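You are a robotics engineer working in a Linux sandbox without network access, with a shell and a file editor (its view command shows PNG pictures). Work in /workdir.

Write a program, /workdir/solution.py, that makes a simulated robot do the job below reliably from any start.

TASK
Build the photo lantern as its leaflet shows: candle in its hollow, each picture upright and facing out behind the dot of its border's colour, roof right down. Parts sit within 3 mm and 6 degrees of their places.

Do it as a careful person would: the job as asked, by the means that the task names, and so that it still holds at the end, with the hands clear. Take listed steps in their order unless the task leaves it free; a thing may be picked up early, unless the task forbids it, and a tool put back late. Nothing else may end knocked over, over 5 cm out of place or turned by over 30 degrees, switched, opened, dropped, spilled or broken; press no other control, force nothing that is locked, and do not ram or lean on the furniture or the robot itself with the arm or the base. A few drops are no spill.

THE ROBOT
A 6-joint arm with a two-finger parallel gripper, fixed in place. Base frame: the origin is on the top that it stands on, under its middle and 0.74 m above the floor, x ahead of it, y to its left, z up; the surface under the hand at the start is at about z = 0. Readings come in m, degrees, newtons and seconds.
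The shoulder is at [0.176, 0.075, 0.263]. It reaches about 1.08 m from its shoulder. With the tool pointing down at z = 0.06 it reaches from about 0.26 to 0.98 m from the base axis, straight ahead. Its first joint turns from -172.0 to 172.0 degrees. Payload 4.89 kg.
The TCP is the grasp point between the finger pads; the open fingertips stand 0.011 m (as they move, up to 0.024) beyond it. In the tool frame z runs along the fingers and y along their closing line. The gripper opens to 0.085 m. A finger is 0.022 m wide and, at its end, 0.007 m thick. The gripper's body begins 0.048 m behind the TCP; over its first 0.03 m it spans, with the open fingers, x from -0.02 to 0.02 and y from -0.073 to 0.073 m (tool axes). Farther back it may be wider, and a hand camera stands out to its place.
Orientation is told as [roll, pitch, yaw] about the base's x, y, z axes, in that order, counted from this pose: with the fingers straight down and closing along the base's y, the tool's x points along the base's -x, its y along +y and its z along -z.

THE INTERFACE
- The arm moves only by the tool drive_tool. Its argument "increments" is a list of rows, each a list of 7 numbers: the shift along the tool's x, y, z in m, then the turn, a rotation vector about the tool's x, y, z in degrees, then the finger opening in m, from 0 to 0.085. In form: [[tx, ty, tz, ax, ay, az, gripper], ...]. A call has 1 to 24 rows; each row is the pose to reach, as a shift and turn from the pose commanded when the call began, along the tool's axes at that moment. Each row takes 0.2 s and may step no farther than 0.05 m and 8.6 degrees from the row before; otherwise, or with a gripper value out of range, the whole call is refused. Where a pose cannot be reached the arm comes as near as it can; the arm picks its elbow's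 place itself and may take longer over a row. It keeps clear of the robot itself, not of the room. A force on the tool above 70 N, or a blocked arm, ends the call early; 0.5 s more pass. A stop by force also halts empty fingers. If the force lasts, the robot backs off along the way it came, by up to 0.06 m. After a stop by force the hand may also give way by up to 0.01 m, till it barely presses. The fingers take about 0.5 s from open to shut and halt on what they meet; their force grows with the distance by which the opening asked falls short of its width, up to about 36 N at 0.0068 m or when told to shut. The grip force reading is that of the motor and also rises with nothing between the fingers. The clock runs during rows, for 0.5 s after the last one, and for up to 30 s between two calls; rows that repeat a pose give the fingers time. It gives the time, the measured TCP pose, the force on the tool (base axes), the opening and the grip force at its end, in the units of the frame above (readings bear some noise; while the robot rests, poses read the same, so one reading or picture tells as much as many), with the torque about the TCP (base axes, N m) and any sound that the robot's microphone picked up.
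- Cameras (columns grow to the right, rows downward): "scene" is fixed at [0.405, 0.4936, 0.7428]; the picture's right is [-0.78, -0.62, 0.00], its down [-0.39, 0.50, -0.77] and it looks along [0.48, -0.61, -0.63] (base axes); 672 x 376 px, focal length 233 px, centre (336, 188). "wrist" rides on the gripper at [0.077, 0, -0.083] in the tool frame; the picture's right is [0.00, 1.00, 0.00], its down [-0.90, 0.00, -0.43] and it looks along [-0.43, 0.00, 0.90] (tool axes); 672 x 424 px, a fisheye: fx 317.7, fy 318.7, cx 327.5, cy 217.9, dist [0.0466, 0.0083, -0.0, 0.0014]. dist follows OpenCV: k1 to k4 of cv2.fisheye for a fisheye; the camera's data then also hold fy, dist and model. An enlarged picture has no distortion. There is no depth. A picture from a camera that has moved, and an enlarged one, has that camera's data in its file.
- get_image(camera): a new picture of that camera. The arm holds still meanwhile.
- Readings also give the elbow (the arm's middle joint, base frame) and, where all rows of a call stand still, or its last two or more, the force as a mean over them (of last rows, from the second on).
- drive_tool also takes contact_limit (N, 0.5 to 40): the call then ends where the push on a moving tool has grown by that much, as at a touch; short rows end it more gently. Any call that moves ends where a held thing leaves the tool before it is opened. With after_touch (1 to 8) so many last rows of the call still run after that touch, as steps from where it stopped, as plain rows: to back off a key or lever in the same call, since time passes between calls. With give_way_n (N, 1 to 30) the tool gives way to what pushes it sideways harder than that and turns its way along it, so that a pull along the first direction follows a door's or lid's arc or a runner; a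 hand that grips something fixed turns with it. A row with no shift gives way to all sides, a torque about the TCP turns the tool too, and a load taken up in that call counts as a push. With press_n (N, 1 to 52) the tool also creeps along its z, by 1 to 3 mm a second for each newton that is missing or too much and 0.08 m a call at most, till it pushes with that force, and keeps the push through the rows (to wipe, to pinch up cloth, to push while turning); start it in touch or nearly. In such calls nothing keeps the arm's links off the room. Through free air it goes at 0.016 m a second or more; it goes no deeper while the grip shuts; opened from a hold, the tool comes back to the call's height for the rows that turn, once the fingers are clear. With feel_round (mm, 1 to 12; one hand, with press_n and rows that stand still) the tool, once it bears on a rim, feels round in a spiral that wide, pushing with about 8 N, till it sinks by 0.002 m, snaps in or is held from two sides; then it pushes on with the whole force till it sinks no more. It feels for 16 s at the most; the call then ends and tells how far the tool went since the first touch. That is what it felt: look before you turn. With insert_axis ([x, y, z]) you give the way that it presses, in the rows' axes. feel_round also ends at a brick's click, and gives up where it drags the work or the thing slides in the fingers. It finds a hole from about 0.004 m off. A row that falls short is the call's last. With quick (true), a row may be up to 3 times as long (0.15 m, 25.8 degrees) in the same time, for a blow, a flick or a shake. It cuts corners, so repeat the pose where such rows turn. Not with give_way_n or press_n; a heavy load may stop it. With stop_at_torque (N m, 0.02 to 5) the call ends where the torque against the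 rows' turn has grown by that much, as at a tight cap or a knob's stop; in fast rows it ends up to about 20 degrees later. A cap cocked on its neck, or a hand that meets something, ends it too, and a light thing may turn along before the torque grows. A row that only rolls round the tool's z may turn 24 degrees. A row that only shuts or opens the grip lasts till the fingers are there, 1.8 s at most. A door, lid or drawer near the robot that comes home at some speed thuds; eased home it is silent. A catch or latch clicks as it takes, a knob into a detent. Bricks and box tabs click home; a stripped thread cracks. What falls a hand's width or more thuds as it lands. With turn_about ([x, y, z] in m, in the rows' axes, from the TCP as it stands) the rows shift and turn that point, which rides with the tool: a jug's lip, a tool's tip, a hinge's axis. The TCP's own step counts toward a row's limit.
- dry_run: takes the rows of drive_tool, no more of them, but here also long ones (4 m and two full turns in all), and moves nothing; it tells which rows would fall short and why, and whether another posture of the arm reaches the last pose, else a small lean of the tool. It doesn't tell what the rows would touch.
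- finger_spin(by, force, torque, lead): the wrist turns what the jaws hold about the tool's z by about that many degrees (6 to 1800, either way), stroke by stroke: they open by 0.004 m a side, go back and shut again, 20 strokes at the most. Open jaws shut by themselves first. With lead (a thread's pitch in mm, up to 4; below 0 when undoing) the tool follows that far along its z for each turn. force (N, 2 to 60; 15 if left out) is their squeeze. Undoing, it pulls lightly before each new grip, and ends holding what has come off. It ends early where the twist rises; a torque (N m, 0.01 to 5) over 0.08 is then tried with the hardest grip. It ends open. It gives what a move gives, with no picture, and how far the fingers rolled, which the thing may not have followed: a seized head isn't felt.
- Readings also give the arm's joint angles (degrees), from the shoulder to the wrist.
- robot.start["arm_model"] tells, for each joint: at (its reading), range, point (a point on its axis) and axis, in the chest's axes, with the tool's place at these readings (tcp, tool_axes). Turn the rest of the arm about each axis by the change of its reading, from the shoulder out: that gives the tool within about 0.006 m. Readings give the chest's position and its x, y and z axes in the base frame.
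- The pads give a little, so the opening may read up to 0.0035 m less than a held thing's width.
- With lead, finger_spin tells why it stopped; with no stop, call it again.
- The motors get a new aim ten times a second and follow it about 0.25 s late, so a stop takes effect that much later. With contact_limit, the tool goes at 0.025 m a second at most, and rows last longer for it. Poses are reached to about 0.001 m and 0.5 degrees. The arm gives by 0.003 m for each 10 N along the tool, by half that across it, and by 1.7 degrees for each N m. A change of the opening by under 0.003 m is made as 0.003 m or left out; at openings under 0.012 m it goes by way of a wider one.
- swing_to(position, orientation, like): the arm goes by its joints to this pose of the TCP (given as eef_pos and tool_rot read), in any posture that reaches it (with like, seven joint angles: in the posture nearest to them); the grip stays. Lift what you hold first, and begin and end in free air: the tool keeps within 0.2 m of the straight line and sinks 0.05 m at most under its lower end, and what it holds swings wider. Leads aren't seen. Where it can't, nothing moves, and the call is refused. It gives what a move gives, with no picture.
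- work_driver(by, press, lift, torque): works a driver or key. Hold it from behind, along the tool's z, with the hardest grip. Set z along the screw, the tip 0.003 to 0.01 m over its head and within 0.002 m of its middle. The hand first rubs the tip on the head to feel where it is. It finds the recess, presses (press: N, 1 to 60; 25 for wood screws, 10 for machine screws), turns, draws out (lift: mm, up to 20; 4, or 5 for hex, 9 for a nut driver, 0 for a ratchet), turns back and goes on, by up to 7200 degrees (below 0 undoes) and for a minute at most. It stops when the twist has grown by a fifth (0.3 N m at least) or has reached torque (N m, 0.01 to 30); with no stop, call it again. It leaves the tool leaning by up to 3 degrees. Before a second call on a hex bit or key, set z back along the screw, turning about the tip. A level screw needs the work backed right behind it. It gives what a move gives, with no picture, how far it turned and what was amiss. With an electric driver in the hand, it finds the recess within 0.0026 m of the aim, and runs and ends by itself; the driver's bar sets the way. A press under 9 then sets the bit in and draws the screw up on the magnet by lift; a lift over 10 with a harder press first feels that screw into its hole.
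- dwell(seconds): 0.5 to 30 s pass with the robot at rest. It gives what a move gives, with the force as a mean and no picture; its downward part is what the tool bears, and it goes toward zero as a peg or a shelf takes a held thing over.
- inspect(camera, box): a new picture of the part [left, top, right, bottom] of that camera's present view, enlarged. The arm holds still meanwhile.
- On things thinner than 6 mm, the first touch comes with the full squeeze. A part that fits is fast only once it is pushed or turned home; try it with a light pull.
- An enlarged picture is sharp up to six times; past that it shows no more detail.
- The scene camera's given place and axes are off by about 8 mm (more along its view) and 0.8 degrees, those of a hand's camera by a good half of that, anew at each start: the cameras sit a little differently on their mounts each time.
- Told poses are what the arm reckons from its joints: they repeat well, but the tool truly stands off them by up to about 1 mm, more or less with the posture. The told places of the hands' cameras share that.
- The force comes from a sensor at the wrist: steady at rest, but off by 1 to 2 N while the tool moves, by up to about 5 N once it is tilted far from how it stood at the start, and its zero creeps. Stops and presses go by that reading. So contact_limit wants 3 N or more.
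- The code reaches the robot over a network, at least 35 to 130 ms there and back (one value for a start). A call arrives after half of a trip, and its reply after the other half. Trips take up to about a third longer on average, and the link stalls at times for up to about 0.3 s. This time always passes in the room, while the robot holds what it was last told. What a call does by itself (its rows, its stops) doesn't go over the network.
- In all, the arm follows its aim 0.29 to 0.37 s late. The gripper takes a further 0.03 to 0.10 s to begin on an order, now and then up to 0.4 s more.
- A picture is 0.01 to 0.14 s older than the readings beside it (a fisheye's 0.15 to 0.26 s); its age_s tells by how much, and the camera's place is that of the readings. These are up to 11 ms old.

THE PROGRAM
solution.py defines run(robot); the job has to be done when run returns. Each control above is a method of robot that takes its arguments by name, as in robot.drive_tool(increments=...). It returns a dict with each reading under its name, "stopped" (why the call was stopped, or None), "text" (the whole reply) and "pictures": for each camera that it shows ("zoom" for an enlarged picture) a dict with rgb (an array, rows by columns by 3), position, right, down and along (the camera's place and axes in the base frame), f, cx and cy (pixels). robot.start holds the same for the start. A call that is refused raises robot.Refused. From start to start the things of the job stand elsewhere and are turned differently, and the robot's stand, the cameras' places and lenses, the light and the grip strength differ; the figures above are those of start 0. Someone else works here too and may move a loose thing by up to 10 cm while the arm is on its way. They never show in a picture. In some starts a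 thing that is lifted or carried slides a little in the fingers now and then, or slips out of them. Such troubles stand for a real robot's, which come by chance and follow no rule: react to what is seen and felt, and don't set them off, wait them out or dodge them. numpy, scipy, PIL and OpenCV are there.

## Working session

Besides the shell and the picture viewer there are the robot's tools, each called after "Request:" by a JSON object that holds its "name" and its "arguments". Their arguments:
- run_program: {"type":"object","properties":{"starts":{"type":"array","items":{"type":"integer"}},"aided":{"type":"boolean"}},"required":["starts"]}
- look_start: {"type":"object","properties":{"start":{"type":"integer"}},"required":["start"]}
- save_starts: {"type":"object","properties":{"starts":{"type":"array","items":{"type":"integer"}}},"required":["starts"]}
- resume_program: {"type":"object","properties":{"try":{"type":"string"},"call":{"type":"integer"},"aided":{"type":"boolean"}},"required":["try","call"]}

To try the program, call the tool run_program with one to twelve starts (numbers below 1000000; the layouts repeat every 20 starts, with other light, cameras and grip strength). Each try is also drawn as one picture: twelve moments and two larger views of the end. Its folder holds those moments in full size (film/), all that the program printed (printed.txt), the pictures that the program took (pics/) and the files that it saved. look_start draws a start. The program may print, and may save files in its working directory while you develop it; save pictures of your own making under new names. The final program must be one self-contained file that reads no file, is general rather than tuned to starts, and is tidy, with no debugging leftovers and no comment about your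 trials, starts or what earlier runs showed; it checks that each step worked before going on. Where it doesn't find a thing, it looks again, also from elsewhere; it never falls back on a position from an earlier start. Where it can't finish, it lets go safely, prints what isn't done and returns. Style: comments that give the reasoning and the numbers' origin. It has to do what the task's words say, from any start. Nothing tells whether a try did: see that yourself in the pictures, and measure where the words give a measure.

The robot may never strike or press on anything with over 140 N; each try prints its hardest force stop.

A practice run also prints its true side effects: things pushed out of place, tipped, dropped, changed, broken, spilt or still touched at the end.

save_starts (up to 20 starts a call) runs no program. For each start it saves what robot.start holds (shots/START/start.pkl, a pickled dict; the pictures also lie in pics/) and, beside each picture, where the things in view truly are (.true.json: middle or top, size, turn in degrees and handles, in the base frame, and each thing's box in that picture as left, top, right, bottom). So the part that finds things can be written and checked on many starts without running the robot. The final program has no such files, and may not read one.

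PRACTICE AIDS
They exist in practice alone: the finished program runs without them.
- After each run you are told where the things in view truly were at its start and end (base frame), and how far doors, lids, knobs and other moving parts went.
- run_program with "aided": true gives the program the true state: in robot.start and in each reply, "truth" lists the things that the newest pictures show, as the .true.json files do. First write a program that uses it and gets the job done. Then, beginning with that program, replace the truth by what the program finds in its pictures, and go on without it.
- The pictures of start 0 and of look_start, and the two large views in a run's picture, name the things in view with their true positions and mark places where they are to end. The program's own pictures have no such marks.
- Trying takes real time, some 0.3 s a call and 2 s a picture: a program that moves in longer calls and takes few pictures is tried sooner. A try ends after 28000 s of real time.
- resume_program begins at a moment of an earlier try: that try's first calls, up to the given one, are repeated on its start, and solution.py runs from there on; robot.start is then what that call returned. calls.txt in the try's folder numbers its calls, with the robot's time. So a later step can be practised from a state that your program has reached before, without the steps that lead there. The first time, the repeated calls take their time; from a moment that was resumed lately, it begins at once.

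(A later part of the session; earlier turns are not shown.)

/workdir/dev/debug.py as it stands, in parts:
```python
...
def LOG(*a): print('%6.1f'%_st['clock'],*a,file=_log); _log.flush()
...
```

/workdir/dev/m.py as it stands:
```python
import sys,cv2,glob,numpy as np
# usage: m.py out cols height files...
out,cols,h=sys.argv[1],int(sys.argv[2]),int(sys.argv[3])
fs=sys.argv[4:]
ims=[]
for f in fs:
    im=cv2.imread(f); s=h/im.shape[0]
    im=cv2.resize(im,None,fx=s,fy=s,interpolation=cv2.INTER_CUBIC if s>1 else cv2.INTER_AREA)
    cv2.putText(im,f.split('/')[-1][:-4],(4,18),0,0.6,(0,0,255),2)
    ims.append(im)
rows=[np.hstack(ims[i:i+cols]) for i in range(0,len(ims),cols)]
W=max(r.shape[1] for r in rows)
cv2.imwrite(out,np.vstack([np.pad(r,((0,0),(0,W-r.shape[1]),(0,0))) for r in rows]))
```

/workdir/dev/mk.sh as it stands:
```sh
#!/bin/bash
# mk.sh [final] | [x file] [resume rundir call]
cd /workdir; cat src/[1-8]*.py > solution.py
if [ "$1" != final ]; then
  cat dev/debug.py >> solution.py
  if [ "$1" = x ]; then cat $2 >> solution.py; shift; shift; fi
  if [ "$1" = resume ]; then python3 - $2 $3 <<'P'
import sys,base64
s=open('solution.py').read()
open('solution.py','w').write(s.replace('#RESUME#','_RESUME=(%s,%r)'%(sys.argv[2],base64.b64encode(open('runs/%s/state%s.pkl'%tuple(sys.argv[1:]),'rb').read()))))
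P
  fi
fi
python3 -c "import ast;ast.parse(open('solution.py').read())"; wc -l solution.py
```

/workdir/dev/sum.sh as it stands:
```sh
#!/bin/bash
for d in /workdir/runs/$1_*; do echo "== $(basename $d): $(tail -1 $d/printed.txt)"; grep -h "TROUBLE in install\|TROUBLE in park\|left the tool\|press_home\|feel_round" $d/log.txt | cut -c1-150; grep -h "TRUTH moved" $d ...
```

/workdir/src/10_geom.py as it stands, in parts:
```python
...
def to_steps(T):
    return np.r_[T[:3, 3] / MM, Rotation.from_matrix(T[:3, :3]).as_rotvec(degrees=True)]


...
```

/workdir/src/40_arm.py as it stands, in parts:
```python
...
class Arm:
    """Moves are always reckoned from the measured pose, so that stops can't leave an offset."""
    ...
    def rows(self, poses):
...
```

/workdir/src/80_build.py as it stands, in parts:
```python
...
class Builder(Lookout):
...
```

```bash
cd /workdir; dev/sum.sh 028; sed -n 1,90p runs/028_start0/log.txt | cut -c1-220
```

```text
== 028_start0: The lantern is built.
   lowers 10 lowshares: locate_posts/POST/0.00 locate_posts/POST/0.00 locate_posts/POST/0.00 locate_posts/POST/0.00 locate_posts/POST/0.00 locate_posts/POST/0.00 
== 028_start10: The lantern is built.
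   lowers 10 lowshares: locate_posts/POST/0.00 locate_posts/POST/0.00 locate_posts/POST/0.00 locate_posts/POST/0.00 
== 028_start2: The lantern is built.
   lowers 10 lowshares: locate_posts/POST/0.00 locate_posts/POST/0.00 locate_posts/POST/0.00 locate_posts/POST/0.00 locate_posts/POST/0.00 locate_posts/POST/0.00 
   0.0 find_base 
   4.1     match 003 confirms BASE [ 1.99 -1.6  -3.46 -0.43  0.43 -0.92] share 1.00 n 232
   4.1 calibrate 
  11.2     match 004 calibrate BASE [ 3.55 -2.31 -2.9   0.64 -0.06 -0.01] share 1.00 n 232
  11.2     fit 004 calibrate BASE [-0. -0. -0.  0. -0. -0.] share 1.00 n 232
  14.3     match 005 calibrate BASE [ 4.06  0.72 -3.02  0.47  0.44  0.17] share 1.00 n 231
  14.3     fit 005 calibrate BASE [ 0. -0. -0.  0.  0. -0.] share 1.00 n 231
  17.8     match 006 calibrate BASE [ 3.75  1.11 -2.01  0.02  0.59 -0.03] share 1.00 n 232
  17.8     fit 006 calibrate BASE [ 0. -0. -0. -0.  0. -0.] share 1.00 n 232
  20.8     match 007 calibrate BASE [ 2.65  0.56 -3.5  -0.39  0.43 -0.04] share 1.00 n 232
  20.8     fit 007 calibrate BASE [ 0. -0. -0. -0.  0. -0.] share 1.00 n 232
  23.9     match 008 calibrate BASE [-0.16  0.22 -3.74 -0.62 -0.06  0.02] share 1.00 n 232
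  23.9     fit 008 calibrate BASE [ 0.  0. -0. -0. -0. -0.] share 1.00 n 232
  27.3     match 009 calibrate BASE [-0.44  0.58 -3.02 -0.47 -0.4  -0.25] share 1.00 n 232
  27.3     fit 009 calibrate BASE [ 0.  0. -0. -0. -0. -0.] share 1.00 n 232
  30.7     match 010 calibrate BASE [-0.32 -2.95 -2.07  0.07 -0.67  0.15] share 1.00 n 232
  30.7     fit 010 calibrate BASE [-0. -0. -0. -0. -0. -0.] share 1.00 n 232
  30.7     mount [-3.73  3.44 -2.03  0.05  0.6   0.1 ] base [480.06   9.21  35.32   0.     0.    47.25]
  30.7 survey 
  44.7     base [480.06   9.21  35.32   0.     0.    47.25] [('candle', [563, 164, 9, 0, 0, 0]), ('post 1', [671, 134, 23, 0, 0, -135]), ('post 2', [755, 215, 23, 0, 0, -135]), ('post 3', [707, 170, 23, 0, 0, -135]), ('p
  44.7 install candle (call 46)
  44.7 pick candle 
  44.7 choose candle 
  44.7     -> (array([  0.  ,   0.  ,  30.  , -46.59, 173.87,   0.  ]), 'rel', 0, 'cost', 0, 'hand lean 0')
  65.9     match 015 locate_standing CANDLE [-2.14 -2.55  0.5   0.02  0.01 -0.  ] share 0.95 n 59
  65.9     fit 015 locate_standing CANDLE [-0.05  0.03  0.15  0.02  0.01 -0.  ] share 0.95 n 59
  65.9 choose candle 
  65.9     -> (array([  0.  ,   0.  ,  30.  , -46.59, 173.87,   0.  ]), 'rel', 0, 'cost', 0, 'hand lean 0')
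  65.9 take candle 
  72.0     match 016 locate_near CANDLE [-1.11  0.46  0.3  -0.03 -0.08  0.  ] share 0.84 n 58
  75.8       drive take {'contact_limit': 6} left [ 0.09  0.05  0.04 -0.01  0.02 -0.  ] F [-0.2, 0.4, 0.5] w 0.056  []
  79.1     grip [ 0.43  0.   30.34] w 0.0376 lean 0.4 j7 -26.9
  79.1 place candle 
  83.3        TRUTH held candle: centre in tool [ 0.08 -0.07 14.1 ] minus belief [-0.25 -0.07  1.26] tilt 0 (belief 0.1) dyaw 40.5
  83.3     match 017 look_at_held CANDLE [-0.25 -0.01  0.24  0.16 -0.2  -0.  ] share 0.85 n 46
  83.3        TRUTH held candle: centre in tool [ 0.08 -0.07 14.1 ] minus belief [-0.46 -0.1   1.5 ] tilt 0 (belief 0.3) dyaw 40.5
  83.3     match 018 locate_base BASE [ 0.11 -0.14  0.07 -0.01 -0.01  0.05] share 1.00 n 232
  86.0        TRUTH held candle: centre in tool [-0.44  0.23 13.6 ] minus belief [-0.98  0.21  1.  ] tilt 0 (belief 0.1) dyaw 40.5
  86.0     match 019 look_at_held CANDLE [ 0.39  0.1  -0.12 -0.11  0.85  0.  ] share 0.70 n 46
  86.0        TRUTH held candle: centre in tool [-0.44  0.23 13.6 ] minus belief [-0.78  0.13  0.89] tilt 0 (belief 0.9) dyaw 40.5
  86.0     match 020 locate_base BASE [-0.41  0.48 -0.28 -0.03 -0.   -0.04] share 1.00 n 168
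  90.8 lower candle 
  90.8     aim error [ -0.02   0.23   9.78   0.11   0.17 -90.26]
  92.6       drive lower {'contact_limit': 5} left [ 0.06 -0.29  9.18 -0.   -0.   -0.  ] F [0.0, 0.0, 0.9] w 0.0376 stopped in row 6: touch []
  92.6     height 1.2 [  0.2    0.44   1.18   0.11   0.17 -90.26]
  92.6 let_go 
  95.7 check candle 
  98.7        TRUTH moved battery candle [0.481, 0.01, 0.066] -92.0 -> [0.48, 0.01, 0.047] -93.0 0
  98.7     match 021 locate_base BASE [ 0.26 -0.62 -0.   -0.01  0.   -0.  ] share 1.00 n 208
  98.7     fit 021 measure CANDLE [ 0.13  0.43 -0.46  0.16  0.18  0.  ] share 0.97 n 40
  98.7     match 021 measure CANDLE [-0.47  0.75  1.83 -0.29 -0.03  0.  ] share 0.70 n 40
  98.7 install post 1 (call 82)
  98.7 pick post 1 
  98.7 choose post 1 
  98.7     -> (array([   0.,    0.,  100., -180.,    0.,    0.]), 'rel', 0, 'cost', 0, 'hand lean 0')
 102.1     match 022 locate_standing POST [-3.54 -0.68  0.26 -0.05  0.28  0.11] share 0.92 n 147
 102.1     fit 022 locate_standing POST [-0.01  0.01  0.18  0.04  0.03  0.  ] share 0.91 n 147
 102.1 choose post 1 
 102.1     -> (array([   0.,    0.,  100., -180.,    0.,    0.]), 'rel', 0, 'cost', 0, 'hand lean 0')
 102.1 take post 1 
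 106.2     match 023 locate_near POST [-1.09 -0.15  0.23 -0.09  0.05  0.05] share 0.88 n 115
 110.1       drive take {'contact_limit': 6} left [-0.41 -0.25 -0.36 -0.32  0.24  0.24] F [-1.1, -0.2, 0.1] w 0.0364  []
 115.9     grip [-0.62  0.   99.64] w 0.014 lean 0.2 j7 -45.3
 115.9 place post 1 
 120.9        TRUTH held post 1: centre in tool [-0.38  0.13 50.5 ] minus belief [0.1  0.13 0.86] tilt 0 (belief 0.4) dyaw -0.2
 120.9     match 024 look_at_held POST [-0.48  0.09  0.08 -0.04 -0.06 -0.17] share 0.95 n 93
 120.9        TRUTH held post 1: centre in tool [-0.38  0.13 50.5 ] minus belief [-0.33  0.08  0.94] tilt 0 (belief 0.4) dyaw -0.0
 120.9     match 025 locate_base BASE [ 0.06 -0.07  0.44 -0.02 -0.    0.02] share 1.00 n 184
 123.4        TRUTH held post 1: centre in tool [-0.28 -0.16 50.7 ] minus belief [-0.23 -0.21  1.14] tilt 1 (belief 0.2) dyaw -0.0
 123.4     match 026 look_at_held POST [ 0.2   0.01 -0.21 -0.01  0.07 -0.05] share 0.95 n 93
 123.4        TRUTH held post 1: centre in tool [-0.28 -0.16 50.7 ] minus belief [-0.1  -0.2   0.93] tilt 1 (belief 0.3) dyaw 0.0
 123.4     match 027 locate_base BASE [-0.07  0.37 -0.17 -0.02  0.   -0.03] share 0.99 n 154
 129.7 lower post 1 
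 129.7     aim error [-0.27  0.32 14.66  0.32 -0.07 90.14]
 132.3       drive lower {'contact_limit': 5} left [ 0.38 -0.25  8.16  0.    0.    0.  ] F [-0.6, -0.5, 0.9] w 0.014 stopped in row 10: touch []
 132.3     height 0.2 [-0.   -0.12  0.16  0.32 -0.07 90.14]
 132.3 let_go 
 135.4 check post 1 
 138.2     match 028 locate_base BASE [-0.45 -0.62  0.03 -0.01  0.    0.01] share 1.00 n 187
 138.2     fit 028 measure POST [-0.18 -0.05  0.1  -0.23  0.09  0.17] share 0.92 n 158
 138.2     match 028 measure POST [-0.6   0.25  1.3  -0.35 -0.09 -0.07] share 0.97 n 151
 138.2     fit 028 locate_posts POST [-0.15 -0.07  0.01 -0.23  0.08  0.2 ] share 0.92 n 158
 138.2 install post 2 (call 120)
 138.2 pick post 2 
 138.2 choose post 2 
 138.2     -> (array([   0.,    0.,  100., -180.,    0.,    0.]), 'rel', 0, 'cost', 0, 'hand lean 0')
 142.4     match 029 locate_standing POST [ 4.88 -2.98  0.19 -0.07  0.26  0.05] share 0.93 n 147
 142.4     fit 029 locate_standing POST [-0.04  0.06  0.14  0.07  0.04 -0.  ] share 0.94 n 147
 142.4 choose post 2 
 142.4     -> (array([   0.,    0.,  100., -180.,    0.,    0.]), 'rel', 0, 'cost', 0, 'hand lean 0')
```

View /workdir/runs/028_start0/film.png

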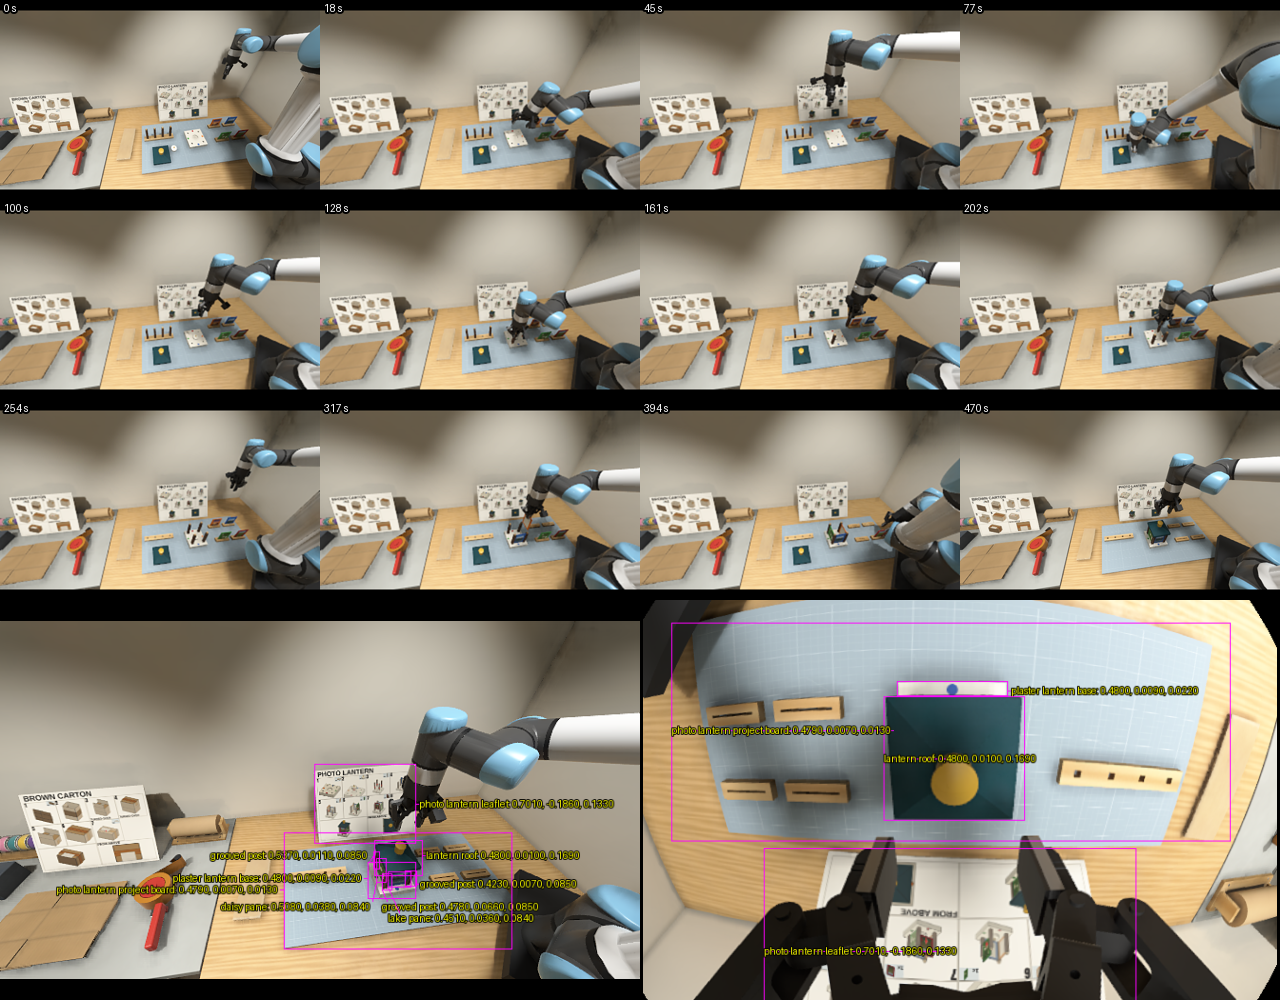

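```bash
cd /workdir; cat > dev/xdrop.py <<'E'

# ---- practice only: let go of parts in mid-carry, to have fallen parts to recover
_DROP=DROPLIST
_rng=np.random.default_rng(); _dr=dict(left=None,done={})
_take=Builder.take
def take(self,part,grasp):
    _dr['left']=None; _take(self,part,grasp)
    n=_dr['done'].get(part.name,0)
    if any(part.name.startswith(d) for d in _DROP) and not n: _dr['left']=int(_rng.integers(0,26))
Builder.take=take
_drive2=Arm.drive
def drive2(self,poses,**o):
    b=_st['b']
    if _dr['left'] is not None and b.held and not o:
        if _dr['left']>=len(poses): _dr['left']-=len(poses)
        else:
            k=_dr['left']; _dr['left']=None; _dr['done'][b.held.name]=1
            if k>14: _drive2(self,poses[:k-14]); poses=poses[k-14:]; k=14
            poses=(list(poses)+[poses[-1]]*4)[:k+4]; rows=self.rows(poses)
            for r in rows[k:]: r[6]=min(.085,b.grasp.width+.02)
            self.reading=self.robot.drive_tool(increments=rows); self.opening=0; _drive2(self,[self.pose]*3)
            LOG('  ## DROPPED',b.held.name,'at',to_steps(poses[k])[:3]); return 'the held thing left the tool'
    return _drive2(self,poses,**o)
Arm.drive=drive2
E
cat > dev/drop.sh <<'E'
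#!/bin/bash
# drop.sh "['post','blue']" [resume RUN CALL]
cd /workdir; sed "s/DROPLIST/$1/" dev/xdrop.py > /tmp/xd.py; shift; dev/mk.sh x /tmp/xd.py "$@"
E
chmod +x dev/drop.sh; grep -h "install" runs/028_start0/log.txt; dev/drop.sh "['candle','post']" resume 028_start0 46
```

```text
  44.7 install candle (call 46)
  98.7 install post 1 (call 82)
 138.2 install post 2 (call 120)
 177.4 install post 3 (call 158)
 214.3 install post 4 (call 194)
 249.7 install blue pane (call 231)
 291.2 install orange pane (call 269)
 333.5 install green pane (call 307)
 381.5 install red pane (call 350)
 429.8 install roof (call 418)
1750 solution.py
```

Request:
{"name": "resume_program", "arguments": {"try": "028_start0", "call": 46, "aided": true}}

```text
start 0: the program ran to its end; ended at 583 s after 462 calls; force stops 0; side effects: none; picture: runs/029_start0/film.png
truly, at the start (base frame, m): plaster lantern base middle [0.48, 0.009, 0.022], turned 47.0 degrees; battery candle middle [0.56, 0.161, 0.027], turned -50.0 degrees; grooved post middle [0.749, 0.213, 0.073], turned -135.0 degrees; grooved post middle [0.711, 0.175, 0.073], turned -135.0 degrees; grooved post middle [0.672, 0.136, 0.073], turned -135.0 degrees; grooved post middle [0.634, 0.098, 0.073], turned -135.0 degrees; lake pane middle [0.323, -0.268, 0.058], turned -135.0 degrees; sunset pane middle [0.408, -0.183, 0.058], turned -135.0 degrees; daisy pane middle [0.326, -0.101, 0.058], turned -135.0 degrees; poppy pane middle [0.241, -0.186, 0.058], turned -135.0 degrees; lantern roof middle [0.603, 0.244, 0.043], turned -135.0 degrees; photo lantern leaflet middle [0.701, -0.186, 0.133], turned -136.0 degrees
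truly, at the end (base frame, m): plaster lantern base middle [0.48, 0.009, 0.022], turned 47.0 degrees; battery candle middle [0.48, 0.01, 0.047], turned -102.0 degrees; grooved post middle [0.749, 0.213, 0.073], turned -135.0 degrees; grooved post middle [0.711, 0.175, 0.073], turned -135.0 degrees; grooved post middle [0.42, 0.108, 0.029], turned -151.0 degrees; grooved post middle [0.478, 0.066, 0.085], turned -133.0 degrees; lake pane middle [0.326, -0.271, 0.058], turned -135.0 degrees; sunset pane middle [0.408, -0.183, 0.058], turned -135.0 degrees; daisy pane middle [0.326, -0.101, 0.058], turned -135.0 degrees; poppy pane middle [0.241, -0.186, 0.058], turned -135.0 degrees; lantern roof middle [0.603, 0.244, 0.043], turned -135.0 degrees; photo lantern project board middle [0.479, 0.007, 0.013], turned -135.0 degrees; photo lantern leaflet middle [0.701, -0.186, 0.133], turned -136.0 degrees
the arm didn't get there (the held thing left the tool)
the candle isn't in the fingers
the arm didn't get there (the held thing left the tool)
the post 1 isn't in the fingers
the post 1 isn't where it was
the arm didn't get there (the held thing left the tool)
the post 2 isn't in the fingers
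the post 2 is nowhere to be seen
the post 2 is nowhere to be seen
the post 2 is nowhere to be seen
the post 2 isn't where it was
Not done: post 2, post 3, post 4, blue pane, orange pane, green pane, red pane, roof
```

```bash
cd /workdir; ls runs | tail -3; grep -v "TRUTH held\|locate_base\|look_at_held" runs/029_start0/log.txt | cut -c1-230 | head -150
```

```text
028_start10
028_start2
029_start0
   0.0 install candle (call 47)
   0.0 pick candle 
   0.0 choose candle 
   0.0     -> (array([  0.  ,   0.  ,  30.  , -46.59, 173.87,   0.  ]), 'rel', 0, 'cost', 0, 'hand lean 0')
  53.8     match 001 locate_standing CANDLE [-1.91 -2.74  0.25  0.01  0.02 -0.  ] share 0.93 n 59
  53.8     fit 001 locate_standing CANDLE [-0.02  0.01  0.07  0.01  0.01  0.  ] share 0.95 n 59
  53.8 choose candle 
  53.8     -> (array([  0.  ,   0.  ,  30.  , -46.59, 173.87,   0.  ]), 'rel', 0, 'cost', 0, 'hand lean 0')
  53.8 take candle 
  59.9     match 002 locate_near CANDLE [-0.8   0.53  0.37 -0.17  0.08 -0.  ] share 0.69 n 58
  64.6       drive line {'contact_limit': 6} left [ 0.25  0.18  0.3  -0.37  0.19  0.4 ] F [-0.2, 0.0, 0.2] w 0.056  []
  71.0     grip [ 0.09  0.   30.2 ] w 0.0376 lean 0.3 j7 -26.5
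  71.0 place candle 
  75.5   ## DROPPED candle at [559.9 161.8 300. ]
  75.5   !! TROUBLE in place the arm didn't get there (the held thing left the tool) at [560.3 161.8 300.2]
  75.5   !! TROUBLE in install the arm didn't get there (the held thing left the tool) at [560.3 161.8 300.2]
  75.5 regroup (call 71)
  77.2 find_base 
  79.3     match 003 confirms BASE [-0.31 -0.69 -0.32 -0.15  0.02  0.1 ] share 1.00 n 232
  79.3 install candle (call 75)
  79.3 pick candle 
  79.3 seek candle 
  79.3 survey 
  94.5     base [480.36   8.51  35.32   0.     0.    47.35] [('candle', None), ('post 1', [668, 137, 23, 0, 0, -135]), ('post 2', [746, 212, 23, 0, 0, -135]), ('post 3', [704, 173, 23, 0, 0, -135]), ('post 4', [629, 95, 23, 0, 0, 
  94.5 examine candle 
 118.1     match 008 fit_all CANDLE [ 2.03 -0.24  0.25  3.26  0.3   0.03] share 0.70 n 61
 118.1     match 009 fit_all CANDLE [ 2.73  0.44 -0.57  7.99  2.67 -0.03] share 1.00 n 60
 118.1     match 010 fit_all CANDLE [ 2.8   0.64  1.02  4.15 -0.48 -0.01] share 0.83 n 59
 118.1     match 011 fit_all CANDLE [ 2.28 -0.88 -0.37  4.71  3.42  0.  ] share 0.98 n 53
 118.1     match 008 fit_all CANDLE [-0.47 -0.49 -0.09  2.59  0.26 -0.01] share 0.95 n 60
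 118.1     match 009 fit_all CANDLE [ 0.01  0.28 -0.11  2.82  1.14  0.  ] share 1.00 n 60
 118.1     match 010 fit_all CANDLE [ 0.74 -0.2  -1.04  3.3   0.12 -0.  ] share 0.93 n 60
 118.1     match 011 fit_all CANDLE [-0.25 -0.81 -0.24  1.24  1.    0.  ] share 1.00 n 52
 118.1     -> True ('centre', array([562.26, 162.68,  28.03]), 'lean 1.2', 'z', array([0.01, 0.02, 1.  ]), 'y', array([ 0.45,  0.89, -0.02]))
 118.1        TRUTH battery candle [0.562, 0.163, 0.027] yaw -57.0 tilt 0
 118.1     -> None ('centre', array([562.26, 162.68,  28.03]), 'lean 1.2', 'z', array([0.01, 0.02, 1.  ]), 'y', array([ 0.45,  0.89, -0.02]))
 118.1        TRUTH battery candle [0.562, 0.163, 0.027] yaw -57.0 tilt 0
 118.1 choose candle 
 118.1     -> (array([  0.  ,   0.  ,  30.  , -90.  , 155.88,   0.  ]), 'rel', 0, 'cost', 0, 'hand lean 1')
 118.1 take candle 
 125.7     match 012 locate_near CANDLE [-0.13  0.29 -0.22 -0.03  0.01  0.  ] share 0.95 n 58
 129.4       drive line {'contact_limit': 6} left [ 0.2  -0.12  0.3   0.07 -0.02  0.24] F [-0.5, 0.5, 0.5] w 0.056  []
 132.7     grip [ 0.19  0.   30.5 ] w 0.038 lean 1.2 j7 -29.6
 132.7 place candle 
 144.5 lower candle 
 144.5     aim error [  -0.43    0.36    9.66    0.03   -0.13 -120.05]
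 146.4       drive line {'contact_limit': 5} left [-0.22  0.14  8.76  0.   -0.   -0.  ] F [-0.3, 0.4, 1.1] w 0.038 stopped in row 7: touch []
 146.4     height 0.8 [  -0.5     0.29    0.76    0.03   -0.13 -120.05]
 146.4 let_go 
 149.5 check candle 
 152.4        TRUTH moved battery candle [0.481, 0.009, 0.065] -103.0 -> [0.48, 0.009, 0.047] -103.0 0
 152.4     fit 017 measure CANDLE [-0.44  0.12 -0.42  0.19  0.1   0.  ] share 1.00 n 40
 152.4     match 017 measure CANDLE [-0.57  0.66  1.85 -0.23 -0.24  0.  ] share 0.62 n 40
 152.4 install post 1 (call 137)
 152.4 pick post 1 
 152.4 choose post 1 
 152.4     -> (array([   0.,    0.,  100., -180.,    0.,    0.]), 'rel', 0, 'cost', 0, 'hand lean 0')
 156.1     match 018 locate_standing POST [-3.45  2.74  0.75  0.02  0.27  0.09] share 0.94 n 162
 156.1     fit 018 locate_standing POST [ 0.07 -0.1   0.35  0.03  0.02  0.03] share 0.94 n 162
 156.1 choose post 1 
 156.1     -> (array([   0.,    0.,  100., -180.,    0.,    0.]), 'rel', 0, 'cost', 0, 'hand lean 0')
 156.1 take post 1 
 160.4     match 019 locate_near POST [-0.78 -0.66 -0.35 -0.01 -0.06  0.05] share 0.90 n 116
 165.0       drive line {'contact_limit': 6} left [ 0.04 -0.21  0.55 -0.04 -0.05 -0.17] F [-0.1, 0.6, 0.5] w 0.0364  []
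 169.4     grip [ 0.02  0.   99.85] w 0.014 lean 0.3 j7 -44.9
 169.4 place post 1 
 175.7   ## DROPPED post 1 at [527.16  69.95 300.  ]
 175.7   !! TROUBLE in place the arm didn't get there (the held thing left the tool) at [479.   47.9 300.3]
 175.7   !! TROUBLE in install the arm didn't get there (the held thing left the tool) at [479.   47.9 300.3]
 175.7 regroup (call 159)
 177.1 find_base 
 178.8     match 020 confirms BASE [ 0.06 -0.52 -0.51 -0.21 -0.06 -0.05] share 1.00 n 209
 178.8 install post 1 (call 163)
 178.8 pick post 1 
 178.8 seek post 1 
 178.8 survey 
 193.9     base [480.81   8.36  35.26   0.     0.    47.21] [('post 1', None), ('post 2', [534, 67, 23, 0, 0, -135]), ('post 3', [705, 172, 23, 0, 0, -135]), ('post 4', [750, 214, 23, 0, 0, -135]), ('blue pane', [324, -266, 9, 0, 
 193.9 examine post 1 
 222.9     fit 025 <genexpr> POST [ 0.83 -0.8  -0.58 -0.54 -0.69  0.18] share 0.26 n 119
 222.9     fit 026 <genexpr> POST [-2.46  0.42  2.08 -0.36  0.89  5.3 ] share 0.74 n 123
 222.9     fit 027 <genexpr> POST [-1.17  0.9  -0.31  0.72  0.76 -1.11] share 0.38 n 119
 222.9     fit 028 <genexpr> POST [-0.05  0.3   0.26  0.07  0.37  0.49] share 0.33 n 48
 222.9     fit 025 <genexpr> POST [ 0.76 -0.3  -0.16 -0.29 -0.37 -0.61] share 0.28 n 120
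 222.9     fit 026 <genexpr> POST [-2.16  0.58  1.72 -1.24  0.24 -3.42] share 0.75 n 126
 222.9     fit 027 <genexpr> POST [-0.64  0.58 -0.19  0.34  0.22 -0.48] share 0.33 n 119
 222.9     fit 028 <genexpr> POST [ 0.35  0.12 -0.45  0.21 -0.2   0.52] share 0.26 n 50
 222.9     fit 025 <genexpr> POST [-0.41  1.02 -0.16  0.48  0.24  0.78] share 0.28 n 123
 222.9     fit 026 <genexpr> POST [-0.95 -0.22  0.69 -0.19  0.99 -3.43] share 0.35 n 127
 222.9     fit 027 <genexpr> POST [ 0.22 -1.04 -0.76 -0.86 -0.28  1.75] share 0.38 n 120
 222.9     fit 028 <genexpr> POST [-0.18  0.06  0.17 -0.07 -0.34  1.31] share 0.34 n 50
 222.9     fit 025 <genexpr> POST [ 0.62 -0.42 -0.19 -0.53  0.1   2.31] share 0.30 n 125
 222.9     fit 026 <genexpr> POST [-0.9   0.71 -0.23  0.21  0.89  0.8 ] share 0.31 n 123
 222.9     fit 027 <genexpr> POST [-0.09 -0.18  0.05 -0.1   0.34  0.64] share 0.37 n 123
 222.9     fit 028 <genexpr> POST [-0.13  0.09 -0.03 -0.24 -0.04  0.12] share 0.38 n 48
 222.9     fit 025 <genexpr> POST [ 0.96 -2.48 -1.88 -2.23  0.14  2.29] share 0.56 n 91
 222.9     fit 026 <genexpr> POST [-0.95  0.66  0.38  0.1   0.86  4.33] share 0.57 n 130
 222.9     fit 027 <genexpr> POST [ 0.04  0.15  0.34  0.17 -0.49  0.07] share 0.43 n 130
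 222.9     fit 028 <genexpr> POST [ 0.48 -0.21 -0.1   0.05 -0.21 -0.88] share 0.35 n 48
 222.9     fit 025 <genexpr> POST [-0.37  0.58 -0.23  0.24  0.2  -0.53] share 0.38 n 125
 222.9     fit 026 <genexpr> POST [ 0.42 -0.7  -0.1   0.2  -0.56 -2.17] share 0.22 n 126
 222.9     fit 027 <genexpr> POST [ 0.32 -0.52  0.18 -0.6  -0.44 -0.96] share 0.35 n 92
 222.9     fit 028 <genexpr> POST [ 1.   -0.03  0.   -0.36 -0.19  0.52] share 0.27 n 48
 222.9     fit 025 <genexpr> POST [ 0.61  0.84 -0.34  0.39 -0.23 -1.21] share 0.36 n 123
 222.9     fit 026 <genexpr> POST [-2.14  1.11  0.54  0.24  0.92 -0.29] share 0.46 n 131
 222.9     fit 027 <genexpr> POST [ 0.22 -1.88 -0.3  -1.05 -0.17 -2.51] share 0.42 n 125
 222.9     fit 028 <genexpr> POST [ 0.8  -0.45 -0.32 -0.2  -0.62  2.02] share 0.31 n 48
 222.9     fit 025 <genexpr> POST [ 0.09 -0.16  0.01 -0.16 -0.36  0.62] share 0.30 n 120
 222.9     fit 026 <genexpr> POST [-0.46  0.79  0.54  0.27  0.19 -0.55] share 0.38 n 130
 222.9     fit 027 <genexpr> POST [ 0.51  0.29 -0.31  0.37 -0.08 -0.04] share 0.26 n 123
 222.9     fit 028 <genexpr> POST [-0.51 -0.35  0.1  -0.17  0.47 -0.23] share 0.33 n 48
 222.9     fit 025 <genexpr> POST [ 0.3   0.51  0.7   0.26 -0.31 -0.68] share 0.30 n 124
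 222.9     fit 026 <genexpr> POST [-0.26  0.88  0.66  0.66  0.84 -2.95] share 0.43 n 127
 222.9     fit 027 <genexpr> POST [-0.02 -0.13  0.08  0.02 -0.03  0.55] share 0.33 n 121
 222.9     fit 028 <genexpr> POST [ 0.11  0.22  0.25  0.19 -0.02  0.  ] share 0.36 n 50
 222.9     match 025 fit_all POST [ 0.77 -0.25 -2.08 -2.05 -0.17  0.94] share 0.44 n 93
 222.9     match 026 fit_all POST [-3.21 -2.22  0.49  0.08  0.8   3.19] share 0.69 n 130
 222.9     match 027 fit_all POST [ 3.25  0.78  2.9  -0.42 -0.13  2.72] share 0.44 n 132
 222.9     match 028 fit_all POST [ 0.47 -2.24 -1.24  0.95 -0.43 -0.85] share 0.40 n 48
 222.9     match 025 fit_all POST [ 3.03  0.29  0.05 -0.98 -1.07  0.42] share 0.63 n 91
 222.9     match 026 fit_all POST [-0.27  2.03  0.93  1.5   0.8   2.53] share 0.58 n 125
 222.9     match 027 fit_all POST [-1.97 -0.31 -0.02 -1.06  0.82  1.22] share 0.60 n 126
 222.9     match 028 fit_all POST [0.83 1.25 0.39 0.1  0.28 0.98] share 0.38 n 48
 222.9     -> True ('centre', array([637.26,  98.89,  52.93]), 'lean 0.3', 'z', array([-0.  , -0.01,  1.  ]), 'y', array([-0.99,  0.15, -0.  ]))
 222.9        TRUTH grooved post [0.749, 0.213, 0.073] yaw -135.0 tilt 0
 222.9        TRUTH grooved post [0.711, 0.175, 0.073] yaw -135.0 tilt 0
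 222.9        TRUTH grooved post [0.535, 0.072, 0.07] yaw 163.0 tilt 1
 222.9        TRUTH grooved post [0.634, 0.098, 0.073] yaw -135.0 tilt 0
 222.9     -> None ('centre', array([637.26,  98.89,  52.93]), 'lean 0.3', 'z', array([-0.  , -0.01,  1.  ]), 'y', array([-0.99,  0.15, -0.  ]))
 222.9        TRUTH grooved post [0.749, 0.213, 0.073] yaw -135.0 tilt 0
 222.9        TRUTH grooved post [0.711, 0.175, 0.073] yaw -135.0 tilt 0
 222.9        TRUTH grooved post [0.535, 0.072, 0.07] yaw 163.0 tilt 1
 222.9        TRUTH grooved post [0.634, 0.098, 0.073] yaw -135.0 tilt 0
 222.9 choose post 1 
 222.9     -> (array([  0.  ,   0.  , 100.  , 127.28, 127.28,  -0.  ]), 'rel', 0, 'cost', 0, 'hand lean 0')
 222.9 take post 1 
 230.3     match 029 locate_near POST [-0.13  1.49  0.1  -0.3   0.02  0.05] share 0.35 n 94
 230.3   !! TROUBLE in take the post 1 isn't where it was at [637.5  98.3 152.8]
 230.3   !! TROUBLE in pick the post 1 isn't where it was at [637.5  98.3 152.8]
 230.3   !! TROUBLE in install the post 1 isn't where it was at [637.5  98.3 152.8]
 230.3 regroup (call 201)
 232.2 find_base 
 233.9     match 030 confirms BASE [-0.5   0.74 -0.34 -0.13  0.07  0.07] share 0.99 n 212
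 233.9 install post 1 (call 205)
 233.9 pick post 1 
 233.9 seek post 1 
 233.9 survey 
 249.0     base [479.93   8.49  35.26   0.     0.    47.28] [('post 1', None), ('post 2', [533, 67, 23, 0, 0, -135]), ('post 3', [707, 172, 23, 0, 0, -135]), ('post 4', [755, 217, 23, 0, 0, -135]), ('blue pane', [323, -269, 9, 0, 
 249.0 examine post 1 
 277.1     fit 035 <genexpr> POST [-1.79 -0.34 -0.32 -0.71  0.65  1.05] share 0.30 n 119
 277.1     fit 036 <genexpr> POST [-0.86 -1.68  1.6  -0.12 -0.69  4.98] share 0.73 n 126
```

```bash
cd /workdir; grep -v "TRUTH held\|locate_base\|look_at_held\|genexpr\|fit_all" runs/029_start0/log.txt | cut -c1-200 | sed -n '108,260p' | grep -v "0.749, 0.213\|0.711, 0.175"; python3 dev/m.py view/a.png 4 330 runs/029_start0/v02[5-8].jpg runs/029_start0/v0{21,22}.jpg
```

```text
 277.1     -> (array([  0.,   0., 100.,   0., 180.,   0.]), 'rel', 0, 'cost', 0, 'hand lean 2')
 277.1 take post 1 
 285.0     match 039 locate_near POST [-0.6  -1.42  0.06  0.77  0.03  0.1 ] share 0.55 n 93
 289.8       drive line {'contact_limit': 6} left [ 0.1   0.05  0.18 -0.06  0.17  0.14] F [0.5, 0.2, 0.7] w 0.036  []
 293.1     grip [  0.46   0.   100.28] w 0.014 lean 1.7 j7 42.5
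 293.1 place post 1 
 302.5 lower post 1 
 302.5     aim error [  0.14  -0.45  15.31   0.16  -0.18 -90.02]
 305.1       drive line {'contact_limit': 5} left [-0.43 -0.19  8.3   0.1  -0.    0.  ] F [0.0, 0.2, 0.8] w 0.014 stopped in row 10: touch []
 305.1     height 0.3 [  0.43  -0.32   0.31   0.24  -0.26 -90.03]
 305.1 let_go 
 308.2 check post 1 
 311.1     fit 044 measure POST [ 0.19 -0.06  0.04 -0.3   0.18  0.02] share 0.92 n 151
 311.1     match 044 measure POST [-0.23  0.25  1.34 -0.41 -0.   -0.2 ] share 0.97 n 148
 311.1     fit 044 locate_posts POST [ 0.15 -0.04  0.02 -0.29  0.2   0.02] share 0.92 n 151
 311.1 install post 2 (call 266)
 311.1 pick post 2 
 311.1 choose post 2 
 311.1     -> (array([   0.,    0.,  100., -180.,    0.,    0.]), 'rel', 0, 'cost', 0, 'hand lean 0')
 315.6     match 045 locate_standing POST [-5.26 -0.77 -0.97 -0.03  0.51 28.15] share 0.98 n 166
 315.6     fit 045 locate_standing POST [-0.15 -0.07 -0.49  0.02 -0.04 -0.05] share 0.98 n 166
 315.6 choose post 2 
 315.6     -> (array([   0.  ,    0.  ,  100.  , -127.28,  127.28,    0.  ]), 'rel', 0, 'cost', 0, 'hand lean 0')
 315.6 take post 2 
 320.6     match 046 locate_near POST [-1.27  0.59 -0.43 -0.27 -0.21 -0.1 ] share 0.87 n 118
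 325.2       drive line {'contact_limit': 6} left [-0.4  -0.24  0.18  0.11 -0.32 -0.1 ] F [-0.4, -0.2, 0.5] w 0.036  []
 329.8     grip [ -0.12   0.   100.38] w 0.014 lean 0.5 j7 9.5
 329.8 place post 2 
 335.7   ## DROPPED post 2 at [461.1   20.98 299.93]
 335.7   !! TROUBLE in place the arm didn't get there (the held thing left the tool) at [440.1   6.9 299.8]
 335.7   !! TROUBLE in install the arm didn't get there (the held thing left the tool) at [440.1   6.9 299.8]
 335.7 regroup (call 288)
 337.1 find_base 
 339.6     match 047 confirms BASE [ 0.63 -0.1  -0.3  -0.18 -0.11  0.07] share 0.99 n 184
 339.6 install post 2 (call 292)
 339.6 pick post 2 
 339.6 seek post 2 
 339.6 survey 
 354.8     base [480.66   8.72  35.4    0.     0.    47.33] [('post 2', None), ('post 3', [705, 173, 23, 0, 0, -135]), ('post 4', [753, 218, 23, 0, 0, -135]), ('blue pane', [324, -268, 9, 0, 0, 45]), 
 354.8 examine post 2 
 380.4     -> False None
 380.4        TRUTH grooved post [0.42, 0.108, 0.029] yaw -151.0 tilt 104
 380.4        TRUTH grooved post [0.478, 0.066, 0.085] yaw -133.0 tilt 0
 380.4 examine post 2 
 391.9     -> False None
 391.9        TRUTH grooved post [0.42, 0.108, 0.029] yaw -151.0 tilt 104
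 391.9        TRUTH grooved post [0.478, 0.066, 0.085] yaw -133.0 tilt 0
 391.9 examine post 2 
 399.6     -> False None
 399.6        TRUTH grooved post [0.42, 0.108, 0.029] yaw -151.0 tilt 104
 399.6        TRUTH grooved post [0.478, 0.066, 0.085] yaw -133.0 tilt 0
 399.6   !! TROUBLE in seek the post 2 is nowhere to be seen at [ 220.5 -244.4  300.2]
 399.6   !! TROUBLE in pick the post 2 is nowhere to be seen at [ 220.5 -244.4  300.2]
 399.6   !! TROUBLE in install the post 2 is nowhere to be seen at [ 220.5 -244.4  300.2]
 399.6 regroup (call 349)
 399.6 find_base 
 404.8     match 060 confirms BASE [ 0.72 -0.35 -0.58 -0.17 -0.2  -0.13] share 0.99 n 186
 404.8 install post 2 (call 352)
 404.8 pick post 2 
 404.8 seek post 2 
 404.8 survey 
 419.9     base [481.41   9.01  35.4    0.     0.    47.2 ] [('post 2', None), ('post 3', [705, 173, 23, 0, 0, -135]), ('post 4', [744, 206, 23, 0, 0, -135]), ('blue pane', [321, -268, 9, 0, 0, 45]), 
 419.9 examine post 2 
 448.0     -> False None
 448.0        TRUTH grooved post [0.42, 0.108, 0.029] yaw -151.0 tilt 104
 448.0        TRUTH grooved post [0.478, 0.066, 0.085] yaw -133.0 tilt 0
 448.0 examine post 2 
 456.0     -> False None
 456.0        TRUTH grooved post [0.42, 0.108, 0.029] yaw -151.0 tilt 104
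 456.0        TRUTH grooved post [0.478, 0.066, 0.085] yaw -133.0 tilt 0
 456.0 examine post 2 
 464.0     -> False None
 464.0        TRUTH grooved post [0.42, 0.108, 0.029] yaw -151.0 tilt 104
 464.0        TRUTH grooved post [0.478, 0.066, 0.085] yaw -133.0 tilt 0
 464.0   !! TROUBLE in seek the post 2 is nowhere to be seen at [263.6 -98.3 299.8]
 464.0   !! TROUBLE in pick the post 2 is nowhere to be seen at [263.6 -98.3 299.8]
 464.0   !! TROUBLE in install the post 2 is nowhere to be seen at [263.6 -98.3 299.8]
 464.0 regroup (call 410)
 464.0 find_base 
 469.4     match 074 confirms BASE [ 0.03  0.14 -0.7  -0.2  -0.2   0.02] share 0.99 n 184
 469.4 install post 2 (call 413)
 469.4 pick post 2 
 469.4 seek post 2 
 469.4 survey 
 484.5     base [481.32   9.13  35.4    0.     0.    47.21] [('post 2', None), ('post 3', [708, 179, 23, 0, 0, -135]), ('post 4', [750, 215, 23, 0, 0, -135]), ('blue pane', [321, -268, 9, 0, 0, 45]), 
 484.5 examine post 2 
 510.2     -> False None
 510.2        TRUTH grooved post [0.42, 0.108, 0.029] yaw -151.0 tilt 104
 510.2        TRUTH grooved post [0.478, 0.066, 0.085] yaw -133.0 tilt 0
 510.2 examine post 2 
 512.9     -> False None
 512.9        TRUTH grooved post [0.42, 0.108, 0.029] yaw -151.0 tilt 104
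 512.9        TRUTH grooved post [0.478, 0.066, 0.085] yaw -133.0 tilt 0
 512.9 examine post 2 
 519.5     -> False None
 519.5        TRUTH grooved post [0.42, 0.108, 0.029] yaw -151.0 tilt 104
 519.5        TRUTH grooved post [0.478, 0.066, 0.085] yaw -133.0 tilt 0
 519.5   !! TROUBLE in seek the post 2 is nowhere to be seen at [ 146.5 -248.1  300.7]
 519.5   !! TROUBLE in pick the post 2 is nowhere to be seen at [ 146.5 -248.1  300.7]
 519.5   !! TROUBLE in install the post 2 is nowhere to be seen at [ 146.5 -248.1  300.7]
 519.5 regroup (call 464)
 519.5 find_base 
 525.0     match 084 confirms BASE [ 0.11  0.36 -0.4  -0.17 -0.19  0.04] share 0.99 n 184
 525.0 install post 2 (call 467)
 525.0 pick post 2 
 525.0 seek post 2 
 525.0 survey 
 540.0     base [481.13   9.45  35.4    0.     0.    47.25] [('post 2', None), ('post 3', [711, 173, 23, 0, 0, -135]), ('post 4', [744, 206, 23, 0, 0, -135]), ('blue pane', [324, -268, 9, 0, 0, 45]), 
 540.0 examine post 2 
 567.7     -> True ('centre', array([ 327.24, -277.21,   28.89]), 'lean 58.8', 'z', array([0.63, 0.58, 0.52]), 'y', array([ 0.38,  0.35, -0.86]))
 567.7        TRUTH grooved post [0.42, 0.108, 0.029] yaw -151.0 tilt 104
 567.7        TRUTH grooved post [0.478, 0.066, 0.085] yaw -133.0 tilt 0
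 567.7     -> None ('centre', array([ 327.24, -277.21,   28.89]), 'lean 58.8', 'z', array([0.63, 0.58, 0.52]), 'y', array([ 0.38,  0.35, -0.86]))
 567.7        TRUTH grooved post [0.42, 0.108, 0.029] yaw -151.0 tilt 104
 567.7        TRUTH grooved post [0.478, 0.066, 0.085] yaw -133.0 tilt 0
 567.7 choose post 2 
 567.7     -> None
 567.7 lay_out post 2 
 567.7 choose post 2 
 567.7     -> (array([  -0.  ,  -17.82,  101.98, -105.38,  105.38,   36.28]), 'rel', 0, 'cost', 7.499999999999999, 'hand lean 52')
 567.7 choose post 2 
 567.7     -> (array([ -0.  , -20.62,  67.8 , -83.74,  83.74,  58.63]), 'rel', 0, 'cost', 9.500000000000002, 'hand lean 11')
 567.7 take post 2 
 581.3     match 093 locate_near POST [ 1.92  1.95 -0.02 -0.09  0.    0.51] share 0.28 n 58
 581.3   !! TROUBLE in take the post 2 isn't where it was at [ 330.2 -274.3  106.1]
 581.3   !! TROUBLE in lay_out the post 2 isn't where it was at [ 330.2 -274.3  106.1]
 581.3   !! TROUBLE in pick the post 2 isn't where it was at [ 330.2 -274.3  106.1]
 581.3   !! TROUBLE in install the post 2 isn't where it was at [ 330.2 -274.3  106.1]
 581.3 park 
```

View /workdir/view/a.png

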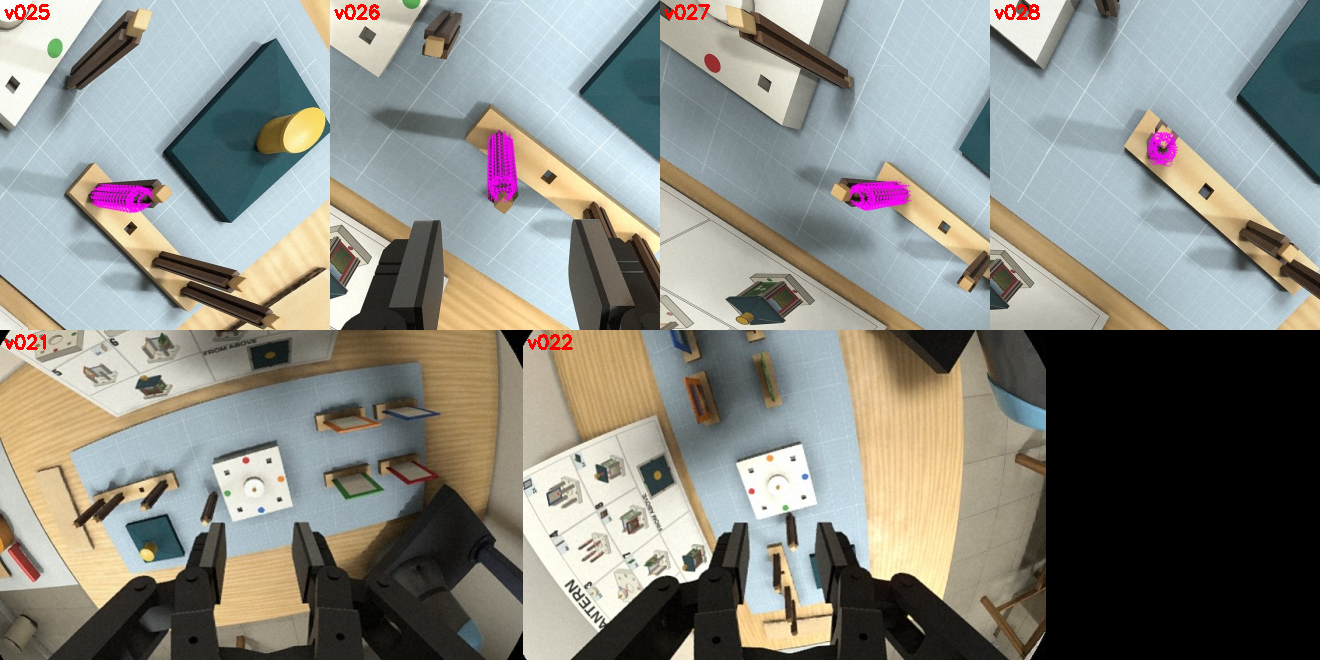

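```bash
cd /workdir; python3 dev/m.py view/b.png 2 424 runs/029_start0/v0{48,49,50,51}.jpg
```

```text
(no output)
```

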